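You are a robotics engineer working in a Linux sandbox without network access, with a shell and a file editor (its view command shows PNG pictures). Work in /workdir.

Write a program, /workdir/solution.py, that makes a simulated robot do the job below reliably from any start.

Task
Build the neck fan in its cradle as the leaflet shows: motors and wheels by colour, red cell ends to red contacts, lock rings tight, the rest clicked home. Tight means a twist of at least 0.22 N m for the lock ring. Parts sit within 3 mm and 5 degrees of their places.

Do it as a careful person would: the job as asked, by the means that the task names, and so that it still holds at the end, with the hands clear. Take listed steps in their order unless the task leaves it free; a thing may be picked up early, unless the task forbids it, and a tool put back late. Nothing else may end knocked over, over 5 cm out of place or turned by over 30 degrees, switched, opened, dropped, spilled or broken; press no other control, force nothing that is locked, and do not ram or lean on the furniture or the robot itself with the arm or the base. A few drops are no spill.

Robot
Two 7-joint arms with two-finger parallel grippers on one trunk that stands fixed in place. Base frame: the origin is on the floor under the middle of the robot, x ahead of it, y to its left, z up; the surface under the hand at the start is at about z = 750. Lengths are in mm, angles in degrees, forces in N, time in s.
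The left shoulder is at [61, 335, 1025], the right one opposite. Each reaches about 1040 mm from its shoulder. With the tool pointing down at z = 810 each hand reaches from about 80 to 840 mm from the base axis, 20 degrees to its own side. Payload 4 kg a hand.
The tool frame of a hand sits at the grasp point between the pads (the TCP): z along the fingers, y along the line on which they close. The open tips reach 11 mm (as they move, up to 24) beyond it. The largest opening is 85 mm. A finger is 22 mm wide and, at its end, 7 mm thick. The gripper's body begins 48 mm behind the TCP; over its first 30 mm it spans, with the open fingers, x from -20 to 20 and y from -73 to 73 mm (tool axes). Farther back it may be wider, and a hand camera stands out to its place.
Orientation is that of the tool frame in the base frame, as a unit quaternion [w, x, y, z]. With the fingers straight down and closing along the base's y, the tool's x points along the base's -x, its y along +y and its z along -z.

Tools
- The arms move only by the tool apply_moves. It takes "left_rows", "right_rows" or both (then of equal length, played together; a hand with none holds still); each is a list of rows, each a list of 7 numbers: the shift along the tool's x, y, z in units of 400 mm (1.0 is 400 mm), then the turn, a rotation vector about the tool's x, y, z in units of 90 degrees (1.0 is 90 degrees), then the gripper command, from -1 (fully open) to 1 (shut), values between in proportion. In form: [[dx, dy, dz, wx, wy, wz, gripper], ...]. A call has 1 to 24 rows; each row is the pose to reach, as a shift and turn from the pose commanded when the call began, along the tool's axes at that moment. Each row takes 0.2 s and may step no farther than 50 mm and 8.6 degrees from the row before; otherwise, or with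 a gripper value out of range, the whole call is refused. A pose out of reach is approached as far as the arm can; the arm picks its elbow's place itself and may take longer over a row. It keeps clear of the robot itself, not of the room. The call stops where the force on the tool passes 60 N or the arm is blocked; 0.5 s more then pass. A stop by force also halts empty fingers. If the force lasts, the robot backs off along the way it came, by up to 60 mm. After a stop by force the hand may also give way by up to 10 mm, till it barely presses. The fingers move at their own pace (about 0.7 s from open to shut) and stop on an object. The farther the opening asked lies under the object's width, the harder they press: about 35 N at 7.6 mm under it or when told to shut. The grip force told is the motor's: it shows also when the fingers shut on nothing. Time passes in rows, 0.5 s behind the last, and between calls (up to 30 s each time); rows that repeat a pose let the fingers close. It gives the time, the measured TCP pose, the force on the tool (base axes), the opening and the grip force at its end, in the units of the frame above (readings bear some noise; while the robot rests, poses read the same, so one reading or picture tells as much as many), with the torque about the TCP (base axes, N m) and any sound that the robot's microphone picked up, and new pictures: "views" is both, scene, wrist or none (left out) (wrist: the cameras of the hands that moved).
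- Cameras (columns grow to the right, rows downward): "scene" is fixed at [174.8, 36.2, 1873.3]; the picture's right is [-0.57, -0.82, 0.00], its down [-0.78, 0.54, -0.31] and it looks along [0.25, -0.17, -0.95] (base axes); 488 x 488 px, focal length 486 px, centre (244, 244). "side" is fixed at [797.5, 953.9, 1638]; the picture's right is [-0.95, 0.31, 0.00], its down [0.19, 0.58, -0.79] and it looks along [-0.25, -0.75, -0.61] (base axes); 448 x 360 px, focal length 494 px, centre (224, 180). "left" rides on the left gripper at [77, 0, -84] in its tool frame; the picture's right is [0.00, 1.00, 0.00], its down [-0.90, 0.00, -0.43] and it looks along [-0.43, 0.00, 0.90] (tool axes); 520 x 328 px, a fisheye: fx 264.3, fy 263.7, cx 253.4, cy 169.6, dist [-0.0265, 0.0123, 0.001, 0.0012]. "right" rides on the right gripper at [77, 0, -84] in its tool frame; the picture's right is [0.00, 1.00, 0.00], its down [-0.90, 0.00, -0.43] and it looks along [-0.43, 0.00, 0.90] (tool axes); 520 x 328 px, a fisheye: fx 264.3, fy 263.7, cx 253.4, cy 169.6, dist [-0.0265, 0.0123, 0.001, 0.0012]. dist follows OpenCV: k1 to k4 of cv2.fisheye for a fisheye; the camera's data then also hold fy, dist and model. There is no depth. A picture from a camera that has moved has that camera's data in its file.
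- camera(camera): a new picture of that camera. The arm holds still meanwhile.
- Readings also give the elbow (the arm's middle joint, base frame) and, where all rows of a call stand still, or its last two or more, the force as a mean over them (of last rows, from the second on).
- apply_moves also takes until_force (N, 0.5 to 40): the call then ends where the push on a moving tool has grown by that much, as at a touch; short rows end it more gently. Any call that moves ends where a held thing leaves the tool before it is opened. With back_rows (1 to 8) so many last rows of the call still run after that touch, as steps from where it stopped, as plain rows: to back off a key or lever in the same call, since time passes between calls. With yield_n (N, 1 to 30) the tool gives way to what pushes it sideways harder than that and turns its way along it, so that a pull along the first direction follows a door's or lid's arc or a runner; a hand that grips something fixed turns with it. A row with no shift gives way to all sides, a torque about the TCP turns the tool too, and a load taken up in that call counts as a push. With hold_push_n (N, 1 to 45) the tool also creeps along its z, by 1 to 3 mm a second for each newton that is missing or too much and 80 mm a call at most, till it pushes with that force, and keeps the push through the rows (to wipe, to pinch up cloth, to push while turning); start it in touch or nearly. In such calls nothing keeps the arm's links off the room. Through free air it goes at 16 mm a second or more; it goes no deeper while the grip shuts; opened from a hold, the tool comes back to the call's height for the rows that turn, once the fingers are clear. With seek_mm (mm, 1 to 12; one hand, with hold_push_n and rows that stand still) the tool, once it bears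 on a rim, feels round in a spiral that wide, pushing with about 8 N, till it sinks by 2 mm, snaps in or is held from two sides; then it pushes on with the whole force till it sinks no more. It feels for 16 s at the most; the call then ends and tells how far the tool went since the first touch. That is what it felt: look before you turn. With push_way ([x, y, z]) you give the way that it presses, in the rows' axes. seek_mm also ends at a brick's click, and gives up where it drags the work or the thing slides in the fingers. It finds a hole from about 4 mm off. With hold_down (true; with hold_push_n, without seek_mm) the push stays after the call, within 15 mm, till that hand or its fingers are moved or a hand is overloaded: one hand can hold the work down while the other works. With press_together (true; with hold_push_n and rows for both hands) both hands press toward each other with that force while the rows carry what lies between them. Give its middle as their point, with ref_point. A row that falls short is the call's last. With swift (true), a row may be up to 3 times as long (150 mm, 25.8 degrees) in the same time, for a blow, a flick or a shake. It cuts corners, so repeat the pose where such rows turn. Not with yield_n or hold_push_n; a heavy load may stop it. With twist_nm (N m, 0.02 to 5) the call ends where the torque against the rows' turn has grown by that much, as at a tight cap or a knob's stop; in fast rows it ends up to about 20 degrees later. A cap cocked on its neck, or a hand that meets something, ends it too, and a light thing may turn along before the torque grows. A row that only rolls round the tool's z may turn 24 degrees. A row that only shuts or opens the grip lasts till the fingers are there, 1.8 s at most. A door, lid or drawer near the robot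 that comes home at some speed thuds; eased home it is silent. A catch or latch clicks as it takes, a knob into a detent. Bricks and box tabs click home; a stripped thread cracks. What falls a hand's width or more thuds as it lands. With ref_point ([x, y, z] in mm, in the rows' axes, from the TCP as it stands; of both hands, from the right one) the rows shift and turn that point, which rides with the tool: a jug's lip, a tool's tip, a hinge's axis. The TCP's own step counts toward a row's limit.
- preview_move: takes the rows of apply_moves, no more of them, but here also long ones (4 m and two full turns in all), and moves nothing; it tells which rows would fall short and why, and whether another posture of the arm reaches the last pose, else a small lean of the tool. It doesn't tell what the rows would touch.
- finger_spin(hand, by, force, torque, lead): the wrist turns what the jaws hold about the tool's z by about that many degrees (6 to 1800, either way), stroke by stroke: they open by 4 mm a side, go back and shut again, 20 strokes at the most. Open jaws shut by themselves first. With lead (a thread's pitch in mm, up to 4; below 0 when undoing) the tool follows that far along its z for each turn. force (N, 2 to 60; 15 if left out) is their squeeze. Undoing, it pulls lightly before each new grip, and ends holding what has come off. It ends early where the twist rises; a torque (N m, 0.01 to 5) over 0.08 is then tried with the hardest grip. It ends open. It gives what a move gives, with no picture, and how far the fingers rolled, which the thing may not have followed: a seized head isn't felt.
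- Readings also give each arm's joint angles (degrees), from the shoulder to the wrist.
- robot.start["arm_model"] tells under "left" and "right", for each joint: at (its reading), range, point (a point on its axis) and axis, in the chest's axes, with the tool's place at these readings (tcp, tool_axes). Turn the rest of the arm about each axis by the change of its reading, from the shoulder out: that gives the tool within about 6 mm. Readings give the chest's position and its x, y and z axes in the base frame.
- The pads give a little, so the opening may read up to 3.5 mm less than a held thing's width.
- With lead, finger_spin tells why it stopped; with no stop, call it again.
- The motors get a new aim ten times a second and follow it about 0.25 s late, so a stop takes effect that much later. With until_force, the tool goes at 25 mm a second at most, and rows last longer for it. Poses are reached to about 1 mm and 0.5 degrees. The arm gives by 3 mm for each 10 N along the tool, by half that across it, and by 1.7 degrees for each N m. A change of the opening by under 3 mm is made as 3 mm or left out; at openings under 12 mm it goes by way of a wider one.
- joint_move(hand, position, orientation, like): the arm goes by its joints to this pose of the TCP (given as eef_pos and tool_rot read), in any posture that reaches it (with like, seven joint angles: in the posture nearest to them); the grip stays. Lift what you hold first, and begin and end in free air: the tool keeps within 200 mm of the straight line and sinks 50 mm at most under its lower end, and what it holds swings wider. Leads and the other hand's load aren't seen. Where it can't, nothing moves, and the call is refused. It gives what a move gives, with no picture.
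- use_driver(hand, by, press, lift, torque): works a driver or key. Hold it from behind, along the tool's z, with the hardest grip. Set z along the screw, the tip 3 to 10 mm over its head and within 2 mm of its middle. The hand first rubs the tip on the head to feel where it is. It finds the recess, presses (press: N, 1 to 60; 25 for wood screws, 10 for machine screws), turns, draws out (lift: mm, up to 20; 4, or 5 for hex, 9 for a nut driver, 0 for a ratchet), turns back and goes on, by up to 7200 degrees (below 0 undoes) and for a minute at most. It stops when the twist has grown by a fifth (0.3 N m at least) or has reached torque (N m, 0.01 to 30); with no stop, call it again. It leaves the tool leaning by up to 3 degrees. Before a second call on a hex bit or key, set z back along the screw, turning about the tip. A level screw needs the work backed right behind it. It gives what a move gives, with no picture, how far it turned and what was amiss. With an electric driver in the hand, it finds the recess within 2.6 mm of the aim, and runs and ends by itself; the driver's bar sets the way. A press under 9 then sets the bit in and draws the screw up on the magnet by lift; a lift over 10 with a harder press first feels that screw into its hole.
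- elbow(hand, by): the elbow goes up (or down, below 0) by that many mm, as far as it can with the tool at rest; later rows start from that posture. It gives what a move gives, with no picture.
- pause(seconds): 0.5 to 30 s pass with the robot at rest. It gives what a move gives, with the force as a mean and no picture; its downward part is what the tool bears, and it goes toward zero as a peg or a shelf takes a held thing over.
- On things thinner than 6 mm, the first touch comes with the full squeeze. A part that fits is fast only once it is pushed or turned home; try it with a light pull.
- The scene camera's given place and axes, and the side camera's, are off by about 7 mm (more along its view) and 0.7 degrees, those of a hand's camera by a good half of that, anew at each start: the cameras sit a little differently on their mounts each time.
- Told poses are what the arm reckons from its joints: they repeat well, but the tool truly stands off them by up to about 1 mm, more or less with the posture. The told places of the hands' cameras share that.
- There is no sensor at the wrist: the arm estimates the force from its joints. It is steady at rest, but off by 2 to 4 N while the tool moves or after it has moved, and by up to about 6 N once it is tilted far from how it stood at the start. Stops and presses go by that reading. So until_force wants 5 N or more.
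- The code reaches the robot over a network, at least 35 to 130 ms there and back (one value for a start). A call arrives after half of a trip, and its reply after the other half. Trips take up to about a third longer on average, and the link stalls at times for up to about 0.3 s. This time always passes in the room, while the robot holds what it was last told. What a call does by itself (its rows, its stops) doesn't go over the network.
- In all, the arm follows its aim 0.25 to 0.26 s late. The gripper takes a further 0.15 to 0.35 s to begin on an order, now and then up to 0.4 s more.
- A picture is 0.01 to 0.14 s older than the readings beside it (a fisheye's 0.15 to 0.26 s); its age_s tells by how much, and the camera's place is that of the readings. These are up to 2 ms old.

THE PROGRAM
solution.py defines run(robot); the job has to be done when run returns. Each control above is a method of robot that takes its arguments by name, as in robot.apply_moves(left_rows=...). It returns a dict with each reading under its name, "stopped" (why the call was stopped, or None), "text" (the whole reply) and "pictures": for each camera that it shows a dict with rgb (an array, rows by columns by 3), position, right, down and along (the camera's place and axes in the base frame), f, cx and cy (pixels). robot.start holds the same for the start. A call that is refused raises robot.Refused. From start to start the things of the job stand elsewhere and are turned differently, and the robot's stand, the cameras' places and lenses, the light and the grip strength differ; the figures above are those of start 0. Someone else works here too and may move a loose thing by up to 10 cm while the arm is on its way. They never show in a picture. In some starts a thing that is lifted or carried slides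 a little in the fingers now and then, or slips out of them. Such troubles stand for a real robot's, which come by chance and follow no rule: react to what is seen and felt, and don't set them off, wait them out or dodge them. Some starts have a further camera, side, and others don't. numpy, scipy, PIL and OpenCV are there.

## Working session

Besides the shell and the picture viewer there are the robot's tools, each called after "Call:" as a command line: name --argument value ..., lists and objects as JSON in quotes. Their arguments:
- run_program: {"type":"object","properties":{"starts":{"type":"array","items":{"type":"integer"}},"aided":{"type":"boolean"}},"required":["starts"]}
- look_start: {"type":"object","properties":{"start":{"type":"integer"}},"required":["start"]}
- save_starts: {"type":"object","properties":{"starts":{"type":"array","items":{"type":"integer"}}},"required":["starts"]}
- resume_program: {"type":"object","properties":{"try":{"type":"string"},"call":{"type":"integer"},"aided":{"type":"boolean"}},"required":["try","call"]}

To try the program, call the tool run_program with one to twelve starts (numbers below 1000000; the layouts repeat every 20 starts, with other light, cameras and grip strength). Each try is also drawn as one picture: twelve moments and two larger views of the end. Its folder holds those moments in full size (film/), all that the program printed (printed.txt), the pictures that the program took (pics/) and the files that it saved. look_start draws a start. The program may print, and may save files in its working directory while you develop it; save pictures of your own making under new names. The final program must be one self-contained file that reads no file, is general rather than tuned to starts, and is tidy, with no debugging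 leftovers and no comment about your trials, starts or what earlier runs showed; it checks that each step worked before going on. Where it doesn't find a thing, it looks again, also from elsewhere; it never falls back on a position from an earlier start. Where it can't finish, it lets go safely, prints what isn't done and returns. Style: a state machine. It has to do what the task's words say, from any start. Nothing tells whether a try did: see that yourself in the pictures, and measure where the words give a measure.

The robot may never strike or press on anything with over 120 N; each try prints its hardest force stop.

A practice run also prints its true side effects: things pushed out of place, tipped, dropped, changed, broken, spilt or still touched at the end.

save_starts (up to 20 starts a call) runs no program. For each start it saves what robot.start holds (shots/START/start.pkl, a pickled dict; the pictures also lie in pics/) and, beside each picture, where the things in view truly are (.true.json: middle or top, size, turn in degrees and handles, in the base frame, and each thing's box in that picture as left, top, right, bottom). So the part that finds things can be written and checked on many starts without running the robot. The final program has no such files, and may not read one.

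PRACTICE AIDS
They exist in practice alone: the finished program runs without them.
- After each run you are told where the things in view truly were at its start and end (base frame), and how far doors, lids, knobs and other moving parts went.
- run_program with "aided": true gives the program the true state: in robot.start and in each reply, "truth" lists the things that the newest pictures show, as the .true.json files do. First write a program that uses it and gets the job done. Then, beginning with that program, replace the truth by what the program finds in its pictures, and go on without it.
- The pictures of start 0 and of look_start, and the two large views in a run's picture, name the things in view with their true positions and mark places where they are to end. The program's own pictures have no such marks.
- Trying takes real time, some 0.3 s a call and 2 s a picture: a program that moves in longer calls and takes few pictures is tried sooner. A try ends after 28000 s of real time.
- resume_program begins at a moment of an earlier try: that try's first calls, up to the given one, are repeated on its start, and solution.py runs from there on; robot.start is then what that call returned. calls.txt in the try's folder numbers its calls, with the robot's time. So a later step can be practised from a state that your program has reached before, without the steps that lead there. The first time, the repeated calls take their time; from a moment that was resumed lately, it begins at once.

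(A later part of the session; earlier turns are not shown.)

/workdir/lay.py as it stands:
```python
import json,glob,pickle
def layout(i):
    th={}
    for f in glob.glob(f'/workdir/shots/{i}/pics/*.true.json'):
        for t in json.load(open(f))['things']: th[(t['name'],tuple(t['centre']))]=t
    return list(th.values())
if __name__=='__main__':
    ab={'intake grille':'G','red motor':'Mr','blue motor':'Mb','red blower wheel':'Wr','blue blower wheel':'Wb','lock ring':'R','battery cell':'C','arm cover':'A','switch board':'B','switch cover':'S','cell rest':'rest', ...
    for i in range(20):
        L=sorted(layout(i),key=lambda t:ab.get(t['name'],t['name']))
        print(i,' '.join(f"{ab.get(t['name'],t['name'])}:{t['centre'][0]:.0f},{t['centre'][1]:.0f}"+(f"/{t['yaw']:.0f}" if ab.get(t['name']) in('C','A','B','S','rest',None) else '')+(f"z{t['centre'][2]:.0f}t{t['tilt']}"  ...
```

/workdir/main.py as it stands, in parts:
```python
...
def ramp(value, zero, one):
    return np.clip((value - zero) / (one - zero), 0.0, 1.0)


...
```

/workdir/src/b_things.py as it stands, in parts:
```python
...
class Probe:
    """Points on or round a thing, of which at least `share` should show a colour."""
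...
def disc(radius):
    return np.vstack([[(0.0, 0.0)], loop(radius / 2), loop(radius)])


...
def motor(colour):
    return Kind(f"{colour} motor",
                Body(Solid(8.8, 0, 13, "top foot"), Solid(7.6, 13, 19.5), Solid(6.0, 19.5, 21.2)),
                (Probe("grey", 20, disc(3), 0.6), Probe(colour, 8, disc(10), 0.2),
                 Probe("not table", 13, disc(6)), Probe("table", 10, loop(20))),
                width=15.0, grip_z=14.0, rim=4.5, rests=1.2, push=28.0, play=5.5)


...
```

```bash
        Solid(28.8, 0, 19.2, "top foot", 22.8, 3, y=POD_Y),
        Solid(23.3, 19.2, 27.6, "bore", 22.8, y=POD_Y),
        Solid((16.8, 45.5), 0, 13.3, "top foot bore", (14.3, 42.9), 3, y=TRAY_Y),
        Solid((8.3, 1.35), 3, 19.8, y=-46.7),
        Solid((8.2, 1.35), 3, 19.6, y=22.9),
        Solid((8.1, 3.9), 0, 13.3, y=-62.4))]
BAND_PROBES = (
    Probe("blue", 16, np.vstack([loop(25) + (x, POD_Y) for x in (RED_X, BLUE_X)]), 0.7),
    Probe("blue", 12, np.vstack([grid((RED_X, BLUE_X), (-30, -12, 6)), grid((-25, 0, 25), (NAPE_Y,))]), 0.7),
    Probe("pale", 0, np.vstack([grid((-25, 25), (-120, -90, -50, 0, 40)), grid((-92, 92), (90, 122))])),
    Probe("not pale", 0, np.vstack([grid((-116, 116), (-100, 0, 100)), grid((-80, 0, 80), (-146, 148))])))


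@dataclass(frozen=True, eq=False)
class Seat:
    """Where a part belongs, in the band's frame."""
    kind: Kind
    where: str
    pose: Pose

    def __str__(self):
        return f"{self.kind.name} ({self.where})"

    @property
    def solids(self):
        lengthwise = abs(wrap(self.pose.yaw, 180.0)) > 45
        return [replace(solid, size=solid.size[::-1] if lengthwise else solid.size).moved(*self.pose.at)
                for solid in self.kind.body.solids]


def pair(red_kind, blue_kind, y, z, yaw=0.0):
    return (Seat(red_kind, "red side", Pose.of(RED_X, y, z, yaw)),
            Seat(blue_kind, "blue side", Pose.of(BLUE_X, y, z, yaw)))


# The steps of the leaflet. A cell's red end is its +x end, and the red contacts lie toward the pods.
STEPS = (
    pair(RED_MOTOR, BLUE_MOTOR, POD_Y, 11.0),
    pair(RED_WHEEL, BLUE_WHEEL, POD_Y, 17.0),
    pair(GRILLE, GRILLE, POD_Y, 25.0),
    pair(RING, RING, POD_Y, 21.3),
    pair(CELL, CELL, TRAY_Y, 5.0, yaw=-90.0),
    pair(ARM_COVER, ARM_COVER, TRAY_Y, 9.0, yaw=90.0),
    (Seat(BOARD, "nape", Pose.of(0, NAPE_Y, 8.0)),),
    (Seat(SWITCH_COVER, "nape", Pose.of(0, NAPE_Y, 14.0)),),
)


E
cat > src/c_vision.py <<'E'
# ---------------------------------------------------------------- seeing

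# A hand's frame is its tool frame turned over: z points up the fingers, x away from the camera.
TOOL_IN_HAND = np.diag([-1.0, 1.0, -1.0])
CAMERA_IN_HAND = Pose(np.array([-77.0, 0.0, 84.5]), TOOL_IN_HAND @ np.array(
    [[0.0, -0.90259, -0.43051], [1.0, 0.0, 0.0], [0.0, -0.43051, 0.90259]]))
MAP_STEP = 2.0


def colour_maps(rgb):
    """How well each pixel fits each colour, judged against the table's green."""
    log = np.log(cv2.GaussianBlur(rgb.astype(np.float32), (0, 0), 0.7) + 6)
    tones = np.dstack([log[..., 0] - log[..., 1], log[..., 2] - log[..., 1], log.mean(axis=2)])
    u, v, light = np.moveaxis(tones, 2, 0)
    green = (u < -0.15) & (v < -0.02) & (v > -0.35) & (light > 4.0)
    table = np.median(tones[green], axis=0) if green.sum() > 500 else (-0.3, -0.14, 5.0)
    u, v, light = np.moveaxis(tones - np.float32(table), 2, 0)
    grey = ramp(np.hypot(u - 0.28, v - 0.14), 0.22, 0.12)
    return {
        "table": ramp(np.hypot(u, v), 0.15, 0.08) * ramp(light, -0.85, -0.6),
        "grey": grey,
        "pale": grey * ramp(light, -0.35, -0.05),
        "dark": ramp(light, -0.25, -0.6),
        "red": ramp(u, 0.35, 0.65) * ramp(v, -0.25, -0.12),
        "blue": ramp(v - 0.5 * u, 0.08, 0.3),
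        "lime": ramp(v, -0.1, -0.22) * ramp(u, 0.5, 0.35),
        "orange": ramp(v, -0.05, -0.2) * ramp(u, 0.35, 0.55),
    }


class View:
    """A picture of a hand's camera, with the hand's pose at that time."""

    def __init__(self, arm, picture):
        self.arm, self.lens = arm, picture
        camera_axes = np.column_stack([picture["right"], picture["down"], picture["along"]])
        self.hand = Pose(arm.pose.at, Rotation.from_matrix(camera_axes @ CAMERA_IN_HAND.axes.T).as_matrix())
        rgb = picture["rgb"]
        self.image = cv2.GaussianBlur(np.sqrt(rgb.astype(np.float32) / 255), (0, 0), 0.6)
        self.colours = colour_maps(rgb)
        self.clear = np.zeros(rgb.shape[:2], np.uint8)
        cv2.circle(self.clear, (round(picture["cx"]), round(picture["cy"])), 255, 1, -1)
        self.clear[:5], self.clear[-5:], self.clear[:, :5], self.clear[:, -5:] = 0, 0, 0, 0
        inner, tip = arm.opening / 2, -finger_reach(arm.opening)
        for side in (-1, 1):
            sections = ((11, inner, inner + 8, tip), (13, inner, inner + 22, tip + 40), (20, inner, 75, 48))
            self.hide(self.hand([(x, side * y, z) for half, near, far, z in sections
                                 for x in (-half, half) for y in (near, far)]))
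        self.hide(self.hand([(x, y, 40) for x in (-22, 40) for y in (-75, 0, 75)]))

    @property
    def camera(self):
        return self.hand @ self.arm.mount

    def pixels(self, points):
        """Where points in the camera's frame show in the fisheye picture."""
        lens = self.lens
        radius = np.hypot(points[..., 0], points[..., 1]) + 1e-9
        angle = np.arctan2(radius, points[..., 2])
        bent = angle * np.polyval([*lens["dist"][::-1], 1.0], angle ** 2) / radius
        return points[..., :2] * bent[..., None] * (lens["f"], lens["fy"]) + (lens["cx"], lens["cy"])

    def project(self, points):
        return self.pixels(self.camera.inverse(points))

    def hide(self, points):
        """Takes what lies behind the hull of these points out of the picture."""
        hull = cv2.convexHull(np.clip(self.project(points), -2000, 2000).round().astype(np.int32))
        cv2.fillConvexPoly(self.clear, hull, 0)
        cv2.polylines(self.clear, [hull], True, 0, 7)

    def shows(self, pixels):
        height, width = self.clear.shape
        columns, rows = np.moveaxis(np.clip(pixels.round().astype(int), 0, (width - 1, height - 1)), -1, 0)
        return self.clear[rows, columns] > 0

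    def colour_at(self, colour, pixels):
        """The colour's share at a grid of pixels; NaN where the picture doesn't show them."""
        name = colour.removeprefix("not ")
        share = cv2.remap(self.colours[name], pixels.astype(np.float32), None, cv2.INTER_LINEAR)
        return np.where(self.shows(pixels), share if name == colour else 1 - share, np.nan)


class TopView:
    """A picture laid out on the table, for matching probes against it."""

    def __init__(self, view, area, step=MAP_STEP):
        self.view, self.step = view, step
        self.places = np.stack(np.meshgrid(np.arange(area[0], area[1], step), np.arange(area[2], area[3], step),
                                           indexing="ij"), axis=-1)
        self.pixels, self.layers = {}, {}

    def layer(self, colour, z):
        if z not in self.pixels:
            self.pixels[z] = self.view.project(np.dstack([self.places, np.full(self.places.shape[:2], z)]))
        if (colour, z) not in self.layers:
            self.layers[colour, z] = self.view.colour_at(colour, self.pixels[z])
        return self.layers[colour, z]

    def match(self, probes, period, base_z, least):
        """The scores and poses at which the probes fit, best first."""
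        rows, columns = self.places.shape[:2]
        occupied = np.nan_to_num(self.layer("not table", base_z + 10)).astype(np.float32)
        size = 2 * int(30 / self.step) + 1
        starts = np.argwhere(cv2.blur(occupied, (size, size)) > 0.03)
        found = []
        for yaw in np.arange(0, max(period, 1), 10.0):
            cells, score = starts, np.ones(len(starts))
            for probe in probes:
                offsets = (probe.points @ turn(z=yaw)[:2, :2].T / self.step).round().astype(int)
                index = np.clip(cells[:, None] + offsets, 0, (rows - 1, columns - 1))
                shares = self.layer(probe.colour, base_z + probe.z)[index[..., 0], index[..., 1]]
                seen = np.isfinite(shares).sum(axis=1)
                share = np.nansum(shares, axis=1) / np.maximum(seen, 0.9 * len(offsets))
                score = score * np.minimum(share / probe.share, 0.97 + 0.03 * share)
                cells, score = cells[score > least], score[score > least]
            found += [(value, *self.places[row, column], yaw) for value, (row, column) in zip(score, cells)]
        return self.peaks(np.array(found).reshape(-1, 4), period, base_z)

    @staticmethod
    def peaks(found, period, base_z):
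        peaks = []
        while len(found):
            score, x, y, yaw = found[found[:, 0].argmax()]
            near = np.hypot(found[:, 1] - x, found[:, 2] - y) < 24
            top = found[near & (found[:, 0] > 0.93 * score)]
            yaw += wrap(top[:, 3] - yaw, period or 360.0).mean()
            peaks.append((score, Pose.of(top[:, 1].mean(), top[:, 2].mean(), base_z, yaw)))
            found = found[~near]
        return peaks


@dataclass(eq=False)
class Part:
    kind: Kind
    pose: Pose
    score: float
    view: View


def spot_parts(view, area, least=0.35):
    """All loose parts that a picture shows within an area."""
    top = TopView(view, area)
    return [Part(kind, pose, score, view) for kind in KINDS
            for score, pose in top.match(kind.probes, kind.period, TABLE_Z, least)]


def distinct(parts):
    """Of sightings at one place, keeps the best."""
    kept = []
    for part in sorted(parts, key=lambda part: -part.score):
        if all(distance(part.pose.at, other.pose.at) > 30 for other in kept):
            kept.append(part)
    return kept


def find_edges(view, pixels, normals, reach):
    """The nearest strong edge along each normal: its offset in pixels and its weight."""
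    steps = np.arange(-reach - 1.5, reach + 1.6, 0.5)
    across = pixels[:, None] + normals[:, None] * steps[:, None]
    tangents = normals[:, None, ::-1] * (1, -1)
    profile = np.mean([cv2.remap(view.image, (across + side * tangents).astype(np.float32), None, cv2.INTER_CUBIC)
                       for side in (-1.5, 0, 1.5)], axis=0)
    slope, steps = np.linalg.norm(profile[:, 2:] - profile[:, :-2], axis=2), steps[1:-1]
    before, here, after, steps = slope[:, :-2], slope[:, 1:-1], slope[:, 2:], steps[1:-1]
    merit = ((here >= before) & (here > after)) * np.minimum(here, 0.08) * np.exp(-0.5 * (steps / (0.6 * reach)) ** 2)
    best = np.arange(len(pixels)), merit.argmax(axis=1)
    fraction = 0.25 * (before - after)[best] / np.minimum((before - 2 * here + after)[best], -1e-6)
    return steps[best[1]] + np.clip(fraction, -0.5, 0.5), (merit[best] > 0) * ramp(here[best], 0.012, 0.06)


def fit_edges(views, body, place, guess, spread, reaches):
    """Fits a body's edges to pictures.

    place(view, values) is the body's pose in the camera's frame, and `spread` is how far each
    value may be off its guess. Returns the values and the share of the edges that were found.
    """
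    values, spread = np.array(guess, float), np.array(spread, float)
    edges = [body.edges(place(view, values).inverse.at) for view in views]
    quality = 0.0
    for reach in reaches:
        slopes, offsets, weights = [], [], []
        for view, (points, tangents) in zip(views, edges):
            pose = place(view, values)
            seen = view.shows(view.pixels(pose(points)))
            if not seen.any():
                continue
            points, pixels = points[seen], view.pixels(pose(points[seen]))
            along = view.pixels(pose(points + 0.5 * tangents[seen])) - pixels
            normals = along[:, ::-1] * (-1, 1) / (np.linalg.norm(along, axis=1, keepdims=True) + 1e-9)
            offset, weight = find_edges(view, pixels, normals, reach)
            moved = [view.pixels(place(view, values + nudge)(points)) for nudge in 0.05 * np.eye(len(values))]
            slopes.append(((np.array(moved) - pixels) * normals).sum(axis=2).T / 0.05)
            offsets.append(offset)
            weights.append(weight)
        if not slopes:
            return values, 0.0
        slopes, offsets, weights = map(np.concatenate, (slopes, offsets, weights))
        step = np.zeros(len(values))
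        for _ in range(6):
            trust = weights / (1 + ((offsets - slopes @ step) / max(0.5, reach / 4)) ** 2)
            step = np.linalg.solve(slopes.T @ (slopes * trust[:, None]) + np.diag(spread ** -2),
                                   slopes.T @ (trust * offsets) + (guess - values) / spread ** 2)
        values = values + step
        quality = np.mean(weights * ramp(np.abs(offsets - slopes @ step), 1.5, 0.5))
    return values, float(quality)


E
cat > build.sh <<'E'
#!/bin/sh
cd /workdir && cat src/[a-z]_*.py > main.py
E
chmod +x build.sh && ./build.sh && cat > t_detect.py <<'E'
import pickle,json,sys,time
from main import *
from lay import layout
from collections import defaultdict
NM={'red blower wheel':'red wheel','blue blower wheel':'blue wheel','battery cell':'cell'}
class FakeArm:
    def __init__(s,r,h):
        q=r[h+'_tool_rot']; s.pose=Pose(np.array(r[h+'_eef_pos']),Rotation.from_quat([*q[1:],q[0]]).as_matrix()@TOOL_IN_HAND); s.opening=r[h+'_opening']; s.mount=CAMERA_IN_HAND; s.side=h
if __name__=='__main__':
    S=defaultdict(list); bad=[]; B=[]; t0=time.time()
    for i in range(int(sys.argv[1]),int(sys.argv[2])):
        s=pickle.load(open(f'shots/{i}/start.pkl','rb')); L=layout(i)
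        for h in('left','right'):
            v=View(FakeArm(s,h),s['pictures'][h]); c=v.camera.at
            bb=TopView(v,WORK_AREA,4.).match(BAND_PROBES,360.,PLATE_Z,0.2)
            if bb: B.append((i,h[0],round(bb[0][0],2),*np.round(bb[0][1].at[:2]),round(bb[0][1].yaw)))
            P=distinct(spot_parts(v,(170,880,c[1]-330,c[1]+330),0.2)); used=set()
            for t in L:
                n=NM.get(t['name'],t['name']); 
                if n not in [k.name for k in KINDS]: continue
                m=[p for p in P if distance(p.pose.at,t['centre'])<20 and p.kind.name==n]; used|=set(m)
                u=v.project(np.array(t['centre'])+[[0,0,0],[55,0,0],[-55,0,0],[0,55,0],[0,-55,0]])
                if v.shows(u).all() and abs(t['centre'][1]-c[1])<250:
                    S[n].append(m[0].score if m else 0)
                    if not m or m[0].score<0.45: print('weak',i,h,n,t['centre'],[(p.kind.name,round(p.score,2)) for p in P if distance(p.pose.at,t['centre'])<30])
                    if m and m[0].kind.period:
                        e=wrap(m[0].pose.yaw-t['yaw']-(90 if n=='arm cover' else 0),180)
                        if abs(e)>9: print('yaw',i,n,round(e))
            for p in P:
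                if p not in used and p.score>0.3 and not(abs(p.pose.at[0]-550)<107 and abs(p.pose.at[1]-[t for t in layout(i)+[dict(name='neck band',centre=[550,bb[0][1].at[1] if bb else 0])] if t['name']=='neck band'][0]['centre'][1])<140): bad.append((i,h[0],p.kind.name,round(p.score,2),*map(int,p.pose.at[:2])))
    for n,l in S.items(): print(n,len(l),np.round(np.percentile(l,[0,10,50]),2))
    print('false',[tuple(map(str,b)) for b in bad]); print(' '.join(','.join(map(str,b)) for b in B)); print(time.time()-t0)
E
python3 t_detect.py 0 20
```

```text
/dev/vda        252G  1.7G   80G   3% /
yaw 0 cell -87
yaw 1 cell -89
yaw 1 cell -90
yaw 2 cell 89
yaw 2 cell 89
yaw 3 cell -90
yaw 3 cell 90
yaw 4 cell 90
yaw 4 cell 89
weak 5 left blue motor [376.0, 186.0, 761.0] [('lock ring', np.float64(0.33))]
yaw 5 cell -89
yaw 5 cell -90
yaw 6 cell -89
yaw 7 cell 90
yaw 7 cell -88
yaw 8 cell -89
yaw 8 cell -88
yaw 9 cell -90
yaw 9 cell -88
yaw 10 cell 89
weak 10 right red motor [400.0, -140.0, 761.0] [('lock ring', np.float64(0.36))]
yaw 10 cell -88
yaw 11 cell 89
yaw 11 cell -87
yaw 12 cell 83
yaw 12 switch board -11
yaw 12 cell -89
yaw 13 cell 88
yaw 13 cell -87
yaw 14 cell -87
weak 14 right red motor [402.0, -201.0, 761.0] [('lock ring', np.float64(0.38))]
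yaw 14 cell -76
weak 14 right arm cover [618.0, -393.0, 759.0] [('intake grille', np.float64(0.74)), ('lock ring', np.float64(0.3))]
yaw 15 cell -90
yaw 15 cell 89
yaw 16 cell 89
yaw 16 cell -87
yaw 17 cell -89
weak 17 left arm cover [648.0, 108.0, 759.0] [('intake grille', np.float64(0.75)), ('intake grille', np.float64(0.58))]
yaw 17 cell -88
yaw 18 cell 89
weak 18 right red motor [461.0, -133.0, 761.0] []
yaw 18 cell 89
weak 19 left blue motor [362.0, 117.0, 761.0] [('blue motor', np.float64(0.28))]
yaw 19 cell -88
blue motor 14 [0.   0.45 0.98]
blue wheel 14 [1. 1. 1.]
lock ring 27 [0.96 0.99 1.  ]
arm cover 19 [0.   0.66 1.  ]
switch board 8 [0.98 0.99 1.  ]
intake grille 22 [0.96 0.98 1.  ]
red wheel 13 [1. 1. 1.]
cell 37 [0.67 0.98 1.  ]
switch cover 10 [0.84 0.85 0.99]
red motor 13 [0.   0.   0.68]
false [('0', 'l', 'switch board', '0.38', '659', '37'), ('0', 'l', 'lock ring', '0.38', '434', '-185'), ('0', 'l', 'lock ring', '0.37', '625', '74'), ('0', 'l', 'lock ring', '0.33', '594', '19'), ('0', 'l', 'lock ring', '0.32', '549', '19'), ('0', 'l', 'lock ring', '0.32', '505', '20'), ('0', 'l', 'lock ring', '0.31', '466', '19'), ('0', 'r', 'intake grille', '0.74', '372', '-586'), ('0', 'r', 'intake grille', '0.5', '394', '-607'), ('0', 'r', 'intake grille', '0.35', '748', '-159'), ('0', 'r', 'lock ring', '0.35', '633', '22'), ('0', 'r', 'lock ring', '0.33', '734', '-230'), ('0', 'r', 'lock ring', '0.33', '735', '-268'), ('0', 'r', 'lock ring', '0.33', '735', '-347'), ('0', 'r', 'lock ring', '0.33', '735', '-304'), ('0', 'r', 'intake grille', '0.33', '750', '-396'), ('0', 'r', 'lock ring', '0.31', '430', '-225'), ('0', 'r', 'switch board', '0.31', '664', '12'), ('0', 'r', 'lock ring', '0.3', '510', '-275'), ('1', 'l', 'intake grille', '0.5', '730', '255'), ('1', 'l',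 'intake grille', '0.46', '712', '-129'), ('1', 'l', 'red motor', '0.39', '524', '-146'), ('1', 'l', 'intake grille', '0.35', '728', '218'), ('1', 'l', 'intake grille', '0.35', '722', '144'), ('1', 'l', 'lock ring', '0.32', '508', '198'), ('1', 'l', 'lock ring', '0.32', '513', '239'), ('1', 'l', 'lock ring', '0.31', '687', '-103'), ('1', 'l', 'intake grille', '0.31', '718', '100'), ('1', 'l', 'lock ring', '0.31', '592', '168'), ('1', 'r', 'intake grille', '0.54', '711', '-130'), ('1', 'r', 'red motor', '0.38', '346', '-216'), ('1', 'r', 'intake grille', '0.36', '770', '-136'), ('1', 'r', 'lock ring', '0.35', '624', '-128'), ('1', 'r', 'lock ring', '0.34', '552', '-189'), ('1', 'r', 'lock ring', '0.34', '672', '-102'), ('2', 'l', 'red motor', '0.7', '360', '185'), ('2', 'l', 'lock ring', '0.37', '440', '-36'), ('2', 'l', 'lock ring', '0.33', '557', '231'), ('2', 'l', 'lock ring', '0.32', '555', '194'), ('2', 'l', 'lock ring', '0.31', '604', '165'), ('2', 'r', 'intake grille', '0.75', '364', '54'), ('2', 'r', 'intake grille', '0.59', '762', '-211'), ('2', 'r', 'red motor', '0.46', '336', '-86'), ('2', 'r', 'arm cover', '0.4', '760', '-179'), ('2', 'r', 'intake grille', '0.36', '757', '-119'), ('2', 'r', 'lock ring', '0.35', '621', '-135'), ('2', 'r', 'lock ring', '0.32', '433', '-95'), ('2', 'r', 'lock ring', '0.31', '732', '-201'), ('3', 'l', 'intake grille', '0.54', '720', '144'), ('3', 'l', 'intake grille', '0.39', '723', '86'), ('3', 'l', 'lock ring', '0.38', '436', '-184'), ('3', 'l', 'intake grille', '0.37', '726', '41'), ('3', 'l', 'intake grille', '0.37', '730', '2'), ('3', 'l', 'intake grille', '0.36', '736', '-42'), ('3', 'l', 'lock ring', '0.33', '555', '84'), ('3', 'l', 'lock ring', '0.33', '432', '-225'), ('3', 'l', 'lock ring', '0.33', '555', '47'), ('3', 'l',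 'lock ring', '0.31', '693', '131'), ('3', 'l', 'lock ring', '0.31', '596', '19'), ('3', 'l', 'lock ring', '0.3', '524', '27'), ('3', 'r', 'red motor', '0.52', '574', '-375'), ('3', 'r', 'lock ring', '0.36', '618', '-277'), ('3', 'r', 'lock ring', '0.35', '482', '-276'), ('3', 'r', 'lock ring', '0.34', '536', '-378'), ('3', 'r', 'lock ring', '0.32', '562', '-346'), ('3', 'r', 'lock ring', '0.31', '429', '-224'), ('3', 'r', 'lock ring', '0.3', '342', '-169'), ('4', 'l', 'intake grille', '0.7', '683', '349'), ('4', 'l', 'intake grille', '0.62', '373', '-128'), ('4', 'l', 'intake grille', '0.57', '719', '152'), ('4', 'l', 'intake grille', '0.57', '719', '320'), ('4', 'l', 'lock ring', '0.39', '426', '-73'), ('4', 'l', 'intake grille', '0.37', '706', '49'), ('4', 'l', 'intake grille', '0.36', '715', '100'), ('4', 'l', 'lock ring', '0.34', '515', '191'), ('4', 'l', 'lock ring', '0.33', '583', '125'), ('4', 'l', 'lock ring', '0.32', '527', '225'), ('4', 'l', 'lock ring', '0.31', '551', '123'), ('4', 'r', 'intake grille', '0.54', '688', '-230'), ('4', 'r', 'lock ring', '0.44', '672', '-78'), ('4', 'r', 'arm cover', '0.41', '685', '-200'), ('4', 'r', 'intake grille', '0.35', '719', '119'), ('4', 'r', 'intake grille', '0.35', '698', '-111'), ('4', 'r', 'lock ring', '0.34', '419', '-27'), ('4', 'r', 'intake grille', '0.34', '749', '-244'), ('4', 'r', 'lock ring', '0.33', '596', '-332'), ('4', 'r', 'intake grille', '0.33', '696', '-142'), ('4', 'r', 'intake grille', '0.31', '719', '-240'), ('4', 'r', 'lock ring', '0.31', '554', '-235'), ('5', 'l', 'intake grille', '0.37', '711', '-2'), ('5', 'l', 'intake grille', '0.37', '721', '32'), ('5', 'l', 'intake grille', '0.35', '724', '93'), ('5', 'l', 'switch board', '0.34', '600', '138'), ('5', 'l', 'lock ring', '0.33', '551', '174'), ('5',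 'l', 'lock ring', '0.33', '428', '-134'), ('5', 'l', 'lock ring', '0.33', '369', '205'), ('5', 'l', 'lock ring', '0.32', '715', '134'), ('5', 'l', 'lock ring', '0.31', '552', '138'), ('5', 'r', 'intake grille', '0.56', '698', '-119'), ('5', 'r', 'lock ring', '0.4', '671', '-77'), ('5', 'r', 'intake grille', '0.37', '702', '-66'), ('5', 'r', 'lock ring', '0.33', '552', '-230'), ('5', 'r', 'lock ring', '0.31', '619', '-173'), ('6', 'l', 'switch board', '0.7', '365', '515'), ('6', 'l', 'intake grille', '0.7', '631', '371'), ('6', 'l', 'switch board', '0.64', '521', '516'), ('6', 'l', 'intake grille', '0.54', '662', '320'), ('6', 'l', 'lock ring', '0.34', '690', '520'), ('6', 'l', 'lock ring', '0.34', '432', '-133'), ('6', 'l', 'lock ring', '0.34', '718', '166'), ('6', 'l', 'lock ring', '0.33', '555', '134'), ('6', 'l', 'lock ring', '0.31', '719', '116'), ('6', 'l', 'lock ring', '0.3', '552', '95'), ('6', 'r', 'switch board', '0.49', '593', '131'), ('6', 'r', 'lock ring', '0.34', '549', '70'), ('6', 'r', 'lock ring', '0.33', '640', '-289'), ('6', 'r', 'lock ring', '0.32', '641', '-244'), ('6', 'r', 'lock ring', '0.31', '722', '-39'), ('6', 'r', 'lock ring', '0.3', '517', '-230'), ('7', 'l', 'intake grille', '0.5', '709', '157'), ('7', 'l', 'lock ring', '0.43', '667', '-190'), ('7', 'l', 'lock ring', '0.38', '433', '-185'), ('7', 'l', 'intake grille', '0.38', '693', '-152'), ('7', 'l', 'intake grille', '0.37', '705', '116'), ('7', 'l', 'intake grille', '0.36', '692', '-212'), ('7', 'l', 'intake grille', '0.35', '702', '58'), ('7', 'l', 'lock ring', '0.35', '661', '-154'), ('7', 'l', 'intake grille', '0.34', '701', '-28'), ('7', 'l', 'intake grille', '0.33', '754', '172'), ('7', 'l', 'lock ring', '0.33', '554', '84'), ('7', 'l', 'lock ring', '0.32', '659', '-122'), ('7', 'l',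 'intake grille', '0.31', '700', '25'), ('7', 'l', 'lock ring', '0.31', '553', '48'), ('7', 'l', 'lock ring', '0.31', '595', '19'), ('7', 'r', 'intake grille', '0.55', '689', '-222'), ('7', 'r', 'lock ring', '0.42', '662', '-180'), ('7', 'r', 'intake grille', '0.39', '690', '-64'), ('7', 'r', 'intake grille', '0.35', '688', '-104'), ('7', 'r', 'lock ring', '0.34', '550', '25'), ('7', 'r', 'intake grille', '0.34', '687', '-141'), ('7', 'r', 'lock ring', '0.34', '658', '-150'), ('7', 'r', 'lock ring', '0.32', '516', '-272'), ('7', 'r', 'lock ring', '0.32', '547', '-326'), ('8', 'l', 'intake grille', '0.77', '378', '413'), ('8', 'l', 'intake grille', '0.57', '725', '194'), ('8', 'l', 'intake grille', '0.37', '731', '108'), ('8', 'l', 'intake grille', '0.37', '726', '161'), ('8', 'l', 'lock ring', '0.36', '436', '-90'), ('8', 'l', 'lock ring', '0.34', '553', '114'), ('8', 'l', 'lock ring', '0.34', '593', '115'), ('8', 'l', 'lock ring', '0.32', '516', '118'), ('8', 'l', 'lock ring', '0.31', '702', '536'), ('8', 'l', 'lock ring', '0.3', '706', '326'), ('8', 'r', 'intake grille', '0.72', '709', '-308'), ('8', 'r', 'intake grille', '0.51', '720', '-259'), ('8', 'r', 'lock ring', '0.37', '496', '-424'), ('8', 'r', 'lock ring', '0.36', '453', '-176'), ('8', 'r', 'lock ring', '0.33', '432', '-124'), ('8', 'r', 'lock ring', '0.32', '684', '-290'), ('8', 'r', 'lock ring', '0.31', '483', '-177'), ('8', 'r', 'lock ring', '0.3', '517', '-175'), ('8', 'r', 'lock ring', '0.3', '618', '-176'), ('9', 'l', 'intake grille', '0.55', '683', '148'), ('9', 'l', 'intake grille', '0.38', '693', '92'), ('9', 'l', 'lock ring', '0.34', '549', '146'), ('9', 'l', 'intake grille', '0.34', '736', '165'), ('9', 'l', 'intake grille', '0.34', '700', '40'), ('9', 'l', 'intake grille', '0.33', '713', '10'), ('9',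 'l', 'lock ring', '0.32', '552', '182'), ('9', 'l', 'lock ring', '0.3', '596', '247'), ('9', 'r', 'intake grille', '0.74', '364', '-21'), ('9', 'r', 'intake grille', '0.6', '328', '-50'), ('9', 'r', 'lock ring', '0.35', '483', '-175'), ('9', 'r', 'intake grille', '0.34', '685', '59'), ('9', 'r', 'lock ring', '0.33', '618', '-175'), ('9', 'r', 'lock ring', '0.33', '551', '-235'), ('10', 'l', 'intake grille', '0.55', '688', '143'), ('10', 'l', 'lock ring', '0.39', '438', '-82'), ('10', 'l', 'lock ring', '0.37', '432', '-125'), ('10', 'l', 'intake grille', '0.36', '691', '30'), ('10', 'l', 'intake grille', '0.34', '690', '97'), ('10', 'l', 'lock ring', '0.34', '552', '186'), ('10', 'l', 'lock ring', '0.33', '553', '150'), ('10', 'l', 'lock ring', '0.3', '421', '367'), ('10', 'r', 'intake grille', '0.51', '697', '-244'), ('10', 'r', 'lock ring', '0.42', '665', '-82'), ('10', 'r', 'lock ring', '0.36', '667', '-159'), ('10', 'r', 'lock ring', '0.36', '422', '-137'), ('10', 'r', 'intake grille', '0.35', '689', '-102'), ('10', 'r', 'lock ring', '0.35', '549', '133'), ('10', 'r', 'intake grille', '0.35', '690', '-133'), ('10', 'r', 'lock ring', '0.35', '658', '-47'), ('10', 'r', 'lock ring', '0.35', '479', '-178'), ('10', 'r', 'intake grille', '0.34', '694', '-197'), ('10', 'r', 'lock ring', '0.33', '509', '-177'), ('10', 'r', 'lock ring', '0.31', '612', '-178'), ('10', 'r', 'intake grille', '0.31', '688', '-30'), ('11', 'l', 'intake grille', '0.73', '329', '-67'), ('11', 'l', 'switch board', '0.54', '539', '559'), ('11', 'l', 'intake grille', '0.54', '689', '241'), ('11', 'l', 'switch board', '0.48', '509', '556'), ('11', 'l', 'intake grille', '0.38', '686', '-57'), ('11', 'l', 'lock ring', '0.36', '660', '-25'), ('11', 'l', 'intake grille', '0.36', '687', '184'), ('11', 'l', 'intake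 grille', '0.35', '686', '129'), ('11', 'l', 'intake grille', '0.34', '751', '247'), ('11', 'l', 'lock ring', '0.33', '593', '117'), ('11', 'l', 'lock ring', '0.33', '433', '-88'), ('11', 'l', 'lock ring', '0.33', '663', '-88'), ('11', 'l', 'lock ring', '0.32', '506', '119'), ('11', 'l', 'intake grille', '0.32', '689', '97'), ('11', 'l', 'lock ring', '0.32', '549', '148'), ('11', 'l', 'intake grille', '0.31', '720', '245'), ('11', 'l', 'lock ring', '0.31', '556', '184'), ('11', 'r', 'intake grille', '0.54', '686', '-140'), ('11', 'r', 'lock ring', '0.41', '660', '-81'), ('11', 'r', 'intake grille', '0.34', '741', '-143'), ('11', 'r', 'intake grille', '0.33', '684', '61'), ('11', 'r', 'lock ring', '0.32', '548', '-233'), ('11', 'r', 'intake grille', '0.32', '682', '103'), ('11', 'r', 'lock ring', '0.31', '611', '-176'), ('12', 'l', 'intake grille', '0.55', '402', '-129'), ('12', 'l', 'lock ring', '0.39', '548', '197'), ('12', 'l', 'lock ring', '0.38', '429', '-92'), ('12', 'l', 'intake grille', '0.38', '364', '-131'), ('12', 'l', 'lock ring', '0.34', '702', '168'), ('12', 'l', 'lock ring', '0.34', '558', '161'), ('12', 'l', 'lock ring', '0.32', '583', '118'), ('12', 'l', 'lock ring', '0.32', '547', '115'), ('12', 'l', 'lock ring', '0.31', '703', '134'), ('12', 'l', 'lock ring', '0.31', '705', '100'), ('12', 'l', 'lock ring', '0.31', '707', '69'), ('12', 'l', 'lock ring', '0.3', '509', '118'), ('12', 'r', 'intake grille', '0.64', '411', '-132'), ('12', 'r', 'intake grille', '0.55', '766', '-195'), ('12', 'r', 'intake grille', '0.38', '764', '-152'), ('12', 'r', 'intake grille', '0.38', '756', '-65'), ('12', 'r', 'red motor', '0.37', '540', '-216'), ('12', 'r', 'intake grille', '0.37', '761', '-113'), ('12', 'r', 'lock ring', '0.32', '716', '130'), ('12', 'r', 'lock ring',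 '0.31', '673', '-85'), ('12', 'r', 'lock ring', '0.3', '515', '-177'), ('12', 'r', 'lock ring', '0.3', '621', '-179'), ('12', 'r', 'lock ring', '0.3', '397', '-174'), ('13', 'l', 'lock ring', '0.37', '438', '-86'), ('13', 'l', 'lock ring', '0.36', '695', '35'), ('13', 'l', 'lock ring', '0.34', '553', '146'), ('13', 'l', 'lock ring', '0.33', '432', '-127'), ('13', 'l', 'lock ring', '0.32', '551', '181'), ('13', 'l', 'lock ring', '0.3', '520', '398'), ('13', 'r', 'switch board', '0.38', '572', '-192'), ('13', 'r', 'lock ring', '0.38', '544', '129'), ('13', 'r', 'lock ring', '0.35', '547', '-231'), ('13', 'r', 'lock ring', '0.31', '614', '-176'), ('13', 'r', 'lock ring', '0.31', '625', '-241'), ('13', 'r', 'lock ring', '0.3', '476', '-178'), ('13', 'r', 'lock ring', '0.3', '693', '-54'), ('13', 'r', 'lock ring', '0.3', '425', '-126'), ('13', 'r', 'lock ring', '0.3', '630', '-208'), ('13', 'r', 'cell', '0.3', '632', '157'), ('14', 'l', 'lock ring', '0.38', '661', '-105'), ('14', 'l', 'lock ring', '0.37', '664', '-142'), ('14', 'l', 'lock ring', '0.35', '432', '-138'), ('14', 'l', 'lock ring', '0.32', '554', '134'), ('14', 'l', 'lock ring', '0.31', '553', '98'), ('14', 'r', 'intake grille', '0.74', '622', '-369'), ('14', 'r', 'intake grille', '0.65', '623', '-423'), ('14', 'r', 'intake grille', '0.54', '704', '-402'), ('14', 'r', 'intake grille', '0.39', '698', '-318'), ('14', 'r', 'lock ring', '0.38', '428', '-203'), ('14', 'r', 'intake grille', '0.38', '699', '-353'), ('14', 'r', 'intake grille', '0.37', '697', '-280'), ('14', 'r', 'intake grille', '0.36', '695', '-235'), ('14', 'r', 'intake grille', '0.35', '693', '-166'), ('14', 'r', 'lock ring', '0.32', '621', '-228'), ('14', 'r', 'intake grille', '0.31', '697', '-200'), ('14', 'r', 'lock ring', '0.3', '591', '-378'), ('15',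 'l', 'lock ring', '0.39', '438', '-86'), ('15', 'l', 'intake grille', '0.37', '715', '163'), ('15', 'l', 'lock ring', '0.33', '512', '185'), ('15', 'l', 'lock ring', '0.32', '431', '-128'), ('15', 'l', 'lock ring', '0.32', '705', '97'), ('15', 'l', 'lock ring', '0.32', '707', '46'), ('15', 'l', 'lock ring', '0.32', '580', '120'), ('15', 'l', 'lock ring', '0.31', '333', '-74'), ('15', 'l', 'lock ring', '0.3', '588', '231'), ('15', 'r', 'lock ring', '0.41', '477', '-178'), ('15', 'r', 'lock ring', '0.32', '553', '-237'), ('15', 'r', 'intake grille', '0.32', '352', '-95'), ('15', 'r', 'lock ring', '0.31', '619', '-179'), ('16', 'l', 'intake grille', '0.59', '751', '274'), ('16', 'l', 'intake grille', '0.39', '750', '180'), ('16', 'l', 'intake grille', '0.37', '749', '235'), ('16', 'l', 'intake grille', '0.35', '752', '121'), ('16', 'l', 'lock ring', '0.31', '585', '217'), ('16', 'l', 'lock ring', '0.3', '728', '210'), ('16', 'r', 'lock ring', '0.38', '612', '-82'), ('16', 'r', 'lock ring', '0.37', '479', '-82'), ('16', 'r', 'lock ring', '0.32', '428', '-33'), ('16', 'r', 'lock ring', '0.31', '541', '-336'), ('17', 'l', 'intake grille', '0.75', '641', '133'), ('17', 'l', 'intake grille', '0.58', '645', '79'), ('17', 'l', 'switch board', '0.54', '520', '508'), ('17', 'l', 'intake grille', '0.54', '717', '175'), ('17', 'l', 'switch board', '0.46', '367', '509'), ('17', 'l', 'intake grille', '0.38', '710', '59'), ('17', 'l', 'intake grille', '0.37', '706', '-119'), ('17', 'l', 'intake grille', '0.36', '714', '124'), ('17', 'l', 'intake grille', '0.35', '750', '178'), ('17', 'l', 'intake grille', '0.34', '711', '91'), ('17', 'l', 'lock ring', '0.34', '539', '173'), ('17', 'l', 'lock ring', '0.33', '504', '70'), ('17', 'l', 'lock ring', '0.33', '430', '-140'), ('17', 'l', 'lock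 ring', '0.33', '582', '71'), ('17', 'l', 'lock ring', '0.32', '556', '130'), ('17', 'l', 'lock ring', '0.32', '683', '-89'), ('17', 'l', 'lock ring', '0.32', '608', '135'), ('17', 'r', 'blue wheel', '0.7', '373', '84'), ('17', 'r', 'intake grille', '0.59', '645', '75'), ('17', 'r', 'intake grille', '0.57', '713', '-210'), ('17', 'r', 'arm cover', '0.41', '710', '-179'), ('17', 'r', 'intake grille', '0.38', '709', '-126'), ('17', 'r', 'lock ring', '0.35', '669', '-138'), ('17', 'r', 'lock ring', '0.33', '552', '-285'), ('17', 'r', 'lock ring', '0.32', '439', '-460'), ('17', 'r', 'lock ring', '0.32', '616', '-231'), ('18', 'l', 'intake grille', '0.46', '751', '134'), ('18', 'l', 'lock ring', '0.33', '556', '275'), ('18', 'l', 'lock ring', '0.32', '557', '239'), ('18', 'l', 'lock ring', '0.32', '436', '-33'), ('18', 'r', 'intake grille', '0.82', '382', '-356'), ('18', 'r', 'intake grille', '0.71', '376', '133'), ('18', 'r', 'intake grille', '0.51', '707', '-237'), ('18', 'r', 'intake grille', '0.36', '730', '-44'), ('18', 'r', 'intake grille', '0.35', '718', '-115'), ('18', 'r', 'intake grille', '0.34', '711', '-190'), ('18', 'r', 'intake grille', '0.33', '721', '-82'), ('18', 'r', 'intake grille', '0.33', '742', '-252'), ('18', 'r', 'intake grille', '0.33', '364', '85'), ('18', 'r', 'lock ring', '0.33', '477', '-79'), ('18', 'r', 'intake grille', '0.33', '715', '-153'), ('18', 'r', 'lock ring', '0.32', '554', '-138'), ('18', 'r', 'lock ring', '0.31', '617', '-78'), ('19', 'l', 'intake grille', '0.56', '741', '102'), ('19', 'l', 'intake grille', '0.39', '738', '32'), ('19', 'l', 'lock ring', '0.34', '550', '229'), ('19', 'l', 'lock ring', '0.33', '550', '194'), ('19', 'l', 'lock ring', '0.33', '428', '-79'), ('19', 'l', 'lock ring', '0.32', '588', '-131'), ('19', 'r', 'intake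 grille', '0.75', '653', '-318'), ('19', 'r', 'intake grille', '0.59', '724', '-276'), ('19', 'r', 'arm cover', '0.45', '721', '-246'), ('19', 'r', 'intake grille', '0.38', '726', '-148'), ('19', 'r', 'intake grille', '0.37', '726', '-191'), ('19', 'r', 'intake grille', '0.37', '727', '-114'), ('19', 'r', 'lock ring', '0.35', '598', '-188'), ('19', 'r', 'lock ring', '0.35', '620', '-127'), ('19', 'r', 'lock ring', '0.34', '480', '-127'), ('19', 'r', 'lock ring', '0.31', '591', '-136')]
0,l,0.96,549.0,-128.0,0 0,r,1.0,550.0,-127.0,0 1,l,1.0,552.0,18.0,0 1,r,1.0,550.0,20.0,0 2,l,0.98,552.0,20.0,0 2,r,1.0,550.0,12.0,0 3,l,0.98,550.0,-127.0,0 3,r,1.0,548.0,-129.0,0 4,l,0.96,546.0,-25.0,0 4,r,0.99,551.0,-28.0,0 5,l,1.0,547.0,-38.0,0 5,r,0.92,548.0,-24.0,0 6,l,0.99,550.0,-82.0,0 6,r,0.98,550.0,-83.0,0 7,l,1.0,549.0,-127.0,0 7,r,0.92,546.0,-125.0,0 8,l,1.0,553.0,-31.0,0 8,r,1.0,550.0,-32.0,0 9,l,1.0,546.0,-30.0,0 9,r,1.0,547.0,-30.0,0 10,l,0.94,550.0,-25.0,0 10,r,1.0,544.0,-28.0,0 11,l,1.0,546.0,-28.0,0 11,r,1.0,542.0,-28.0,0 12,l,0.92,546.0,-28.0,0 12,r,0.94,554.0,-31.0,0 13,l,0.92,550.0,-29.0,0 13,r,1.0,542.0,-28.0,0 14,l,0.95,548.0,-77.0,0 14,r,0.99,551.0,-83.0,0 15,l,0.93,550.0,-30.0,0 15,r,1.0,549.0,-32.0,0 16,l,1.0,546.0,70.0,0 16,r,1.0,546.0,64.0,0 17,l,0.94,542.0,-77.0,0 17,r,0.96,548.0,-82.0,0 18,l,1.0,555.0,63.0,0 18,r,1.0,547.0,69.0,0 19,l,1.0,546.0,19.0,0 19,r,1.0,548.0,20.0,0
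50.42799615859985
```

```bash
cd /workdir
python3 - <<'E'
s=open('src/c_vision.py').read()
s=s.replace("score = score * np.minimum(share / probe.share, 0.97 + 0.03 * share)","score = score * ramp(share / probe.share, 0.4, 1.0) * (0.97 + 0.03 * share)")
open('src/c_vision.py','w').write(s)
s=open('src/b_things.py').read()
s=s.replace("Probe(colour, 8, disc(10), 0.2)","Probe(colour, 8, disc(10), 0.14)")
open('src/b_things.py','w').write(s)
s=open('t_detect.py').read()
s=s.replace("if abs(e)>9:","if abs(e)>14 and n!='cell':").replace("p.score>0.3 and","p.score>0.4 and").replace("round(p.score,2)","round(float(p.score),2)")
s=s.replace("print('false',[tuple(map(str,b)) for b in bad]); print(' '.join(','.join(map(str,b)) for b in B))","print('false',len(bad),' | '.join(' '.join(map(str,b)) for b in sorted(bad,key=lambda b:-b[3])[:14])); print('band',len(B),min(b[2] for b in B))")
open('t_detect.py','w').write(s)
E
./build.sh && python3 t_detect.py 0 40 | cut -c1-600 | tail -32
```

```text
weak 5 left blue motor [376.0, 186.0, 761.0] []
weak 10 right red motor [400.0, -140.0, 761.0] []
weak 13 right red motor [401.0, -222.0, 761.0] [('red motor', 0.41)]
weak 14 right red motor [402.0, -201.0, 761.0] []
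weak 14 right arm cover [618.0, -393.0, 759.0] [('intake grille', 0.56)]
weak 17 left arm cover [648.0, 108.0, 759.0] [('intake grille', 0.58), ('intake grille', 0.3)]
weak 18 right red motor [461.0, -133.0, 761.0] []
weak 19 left blue motor [362.0, 117.0, 761.0] []
weak 21 left blue motor [336.0, 174.0, 761.0] []
weak 27 right red motor [410.0, -226.0, 761.0] [('red motor', 0.24)]
weak 29 left blue motor [425.0, 156.0, 761.0] []
weak 29 left arm cover [630.0, 264.0, 759.0] [('intake grille', 0.6), ('intake grille', 0.45)]
weak 30 right red motor [400.0, -140.0, 761.0] []
weak 35 right red motor [455.0, -182.0, 761.0] [('red motor', 0.37)]
weak 36 right red motor [409.0, -94.0, 761.0] []
weak 36 right switch cover [564.0, -358.0, 759.0] [('intake grille', 0.55)]
weak 37 left arm cover [648.0, 108.0, 759.0] [('intake grille', 0.55)]
weak 38 right red motor [461.0, -133.0, 761.0] []
weak 39 left blue motor [362.0, 117.0, 761.0] []
blue motor 31 [0.   0.   0.97]
blue wheel 29 [0.99 1.   1.  ]
lock ring 54 [0.88 0.94 1.  ]
arm cover 38 [0.   0.46 0.99]
switch board 17 [0.87 0.98 1.  ]
intake grille 42 [0.93 0.96 0.99]
red wheel 24 [1. 1. 1.]
cell 74 [0.46 0.94 1.  ]
switch cover 20 [0.   0.75 1.  ]
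red motor 28 [0.   0.   0.84]
false 41 2 l red motor 0.81 359 186 | 38 r intake grille 0.7 377 -355 | 18 r intake grille 0.69 382 -357 | 25 r intake grille 0.62 370 -435 | 30 l switch board 0.62 506 563 | 35 r intake grille 0.62 350 -101 | 8 l intake grille 0.61 378 413 | 22 r intake grille 0.6 354 70 | 29 l intake grille 0.6 625 234 | 2 r intake grille 0.59 364 54 | 24 r intake grille 0.59 389 -151 | 34 r intake grille 0.59 611 -361 | 17 l intake grille 0.58 640 134 | 19 r intake grille 0.58 652 -318
band 80 0.84
80.08862280845642
```

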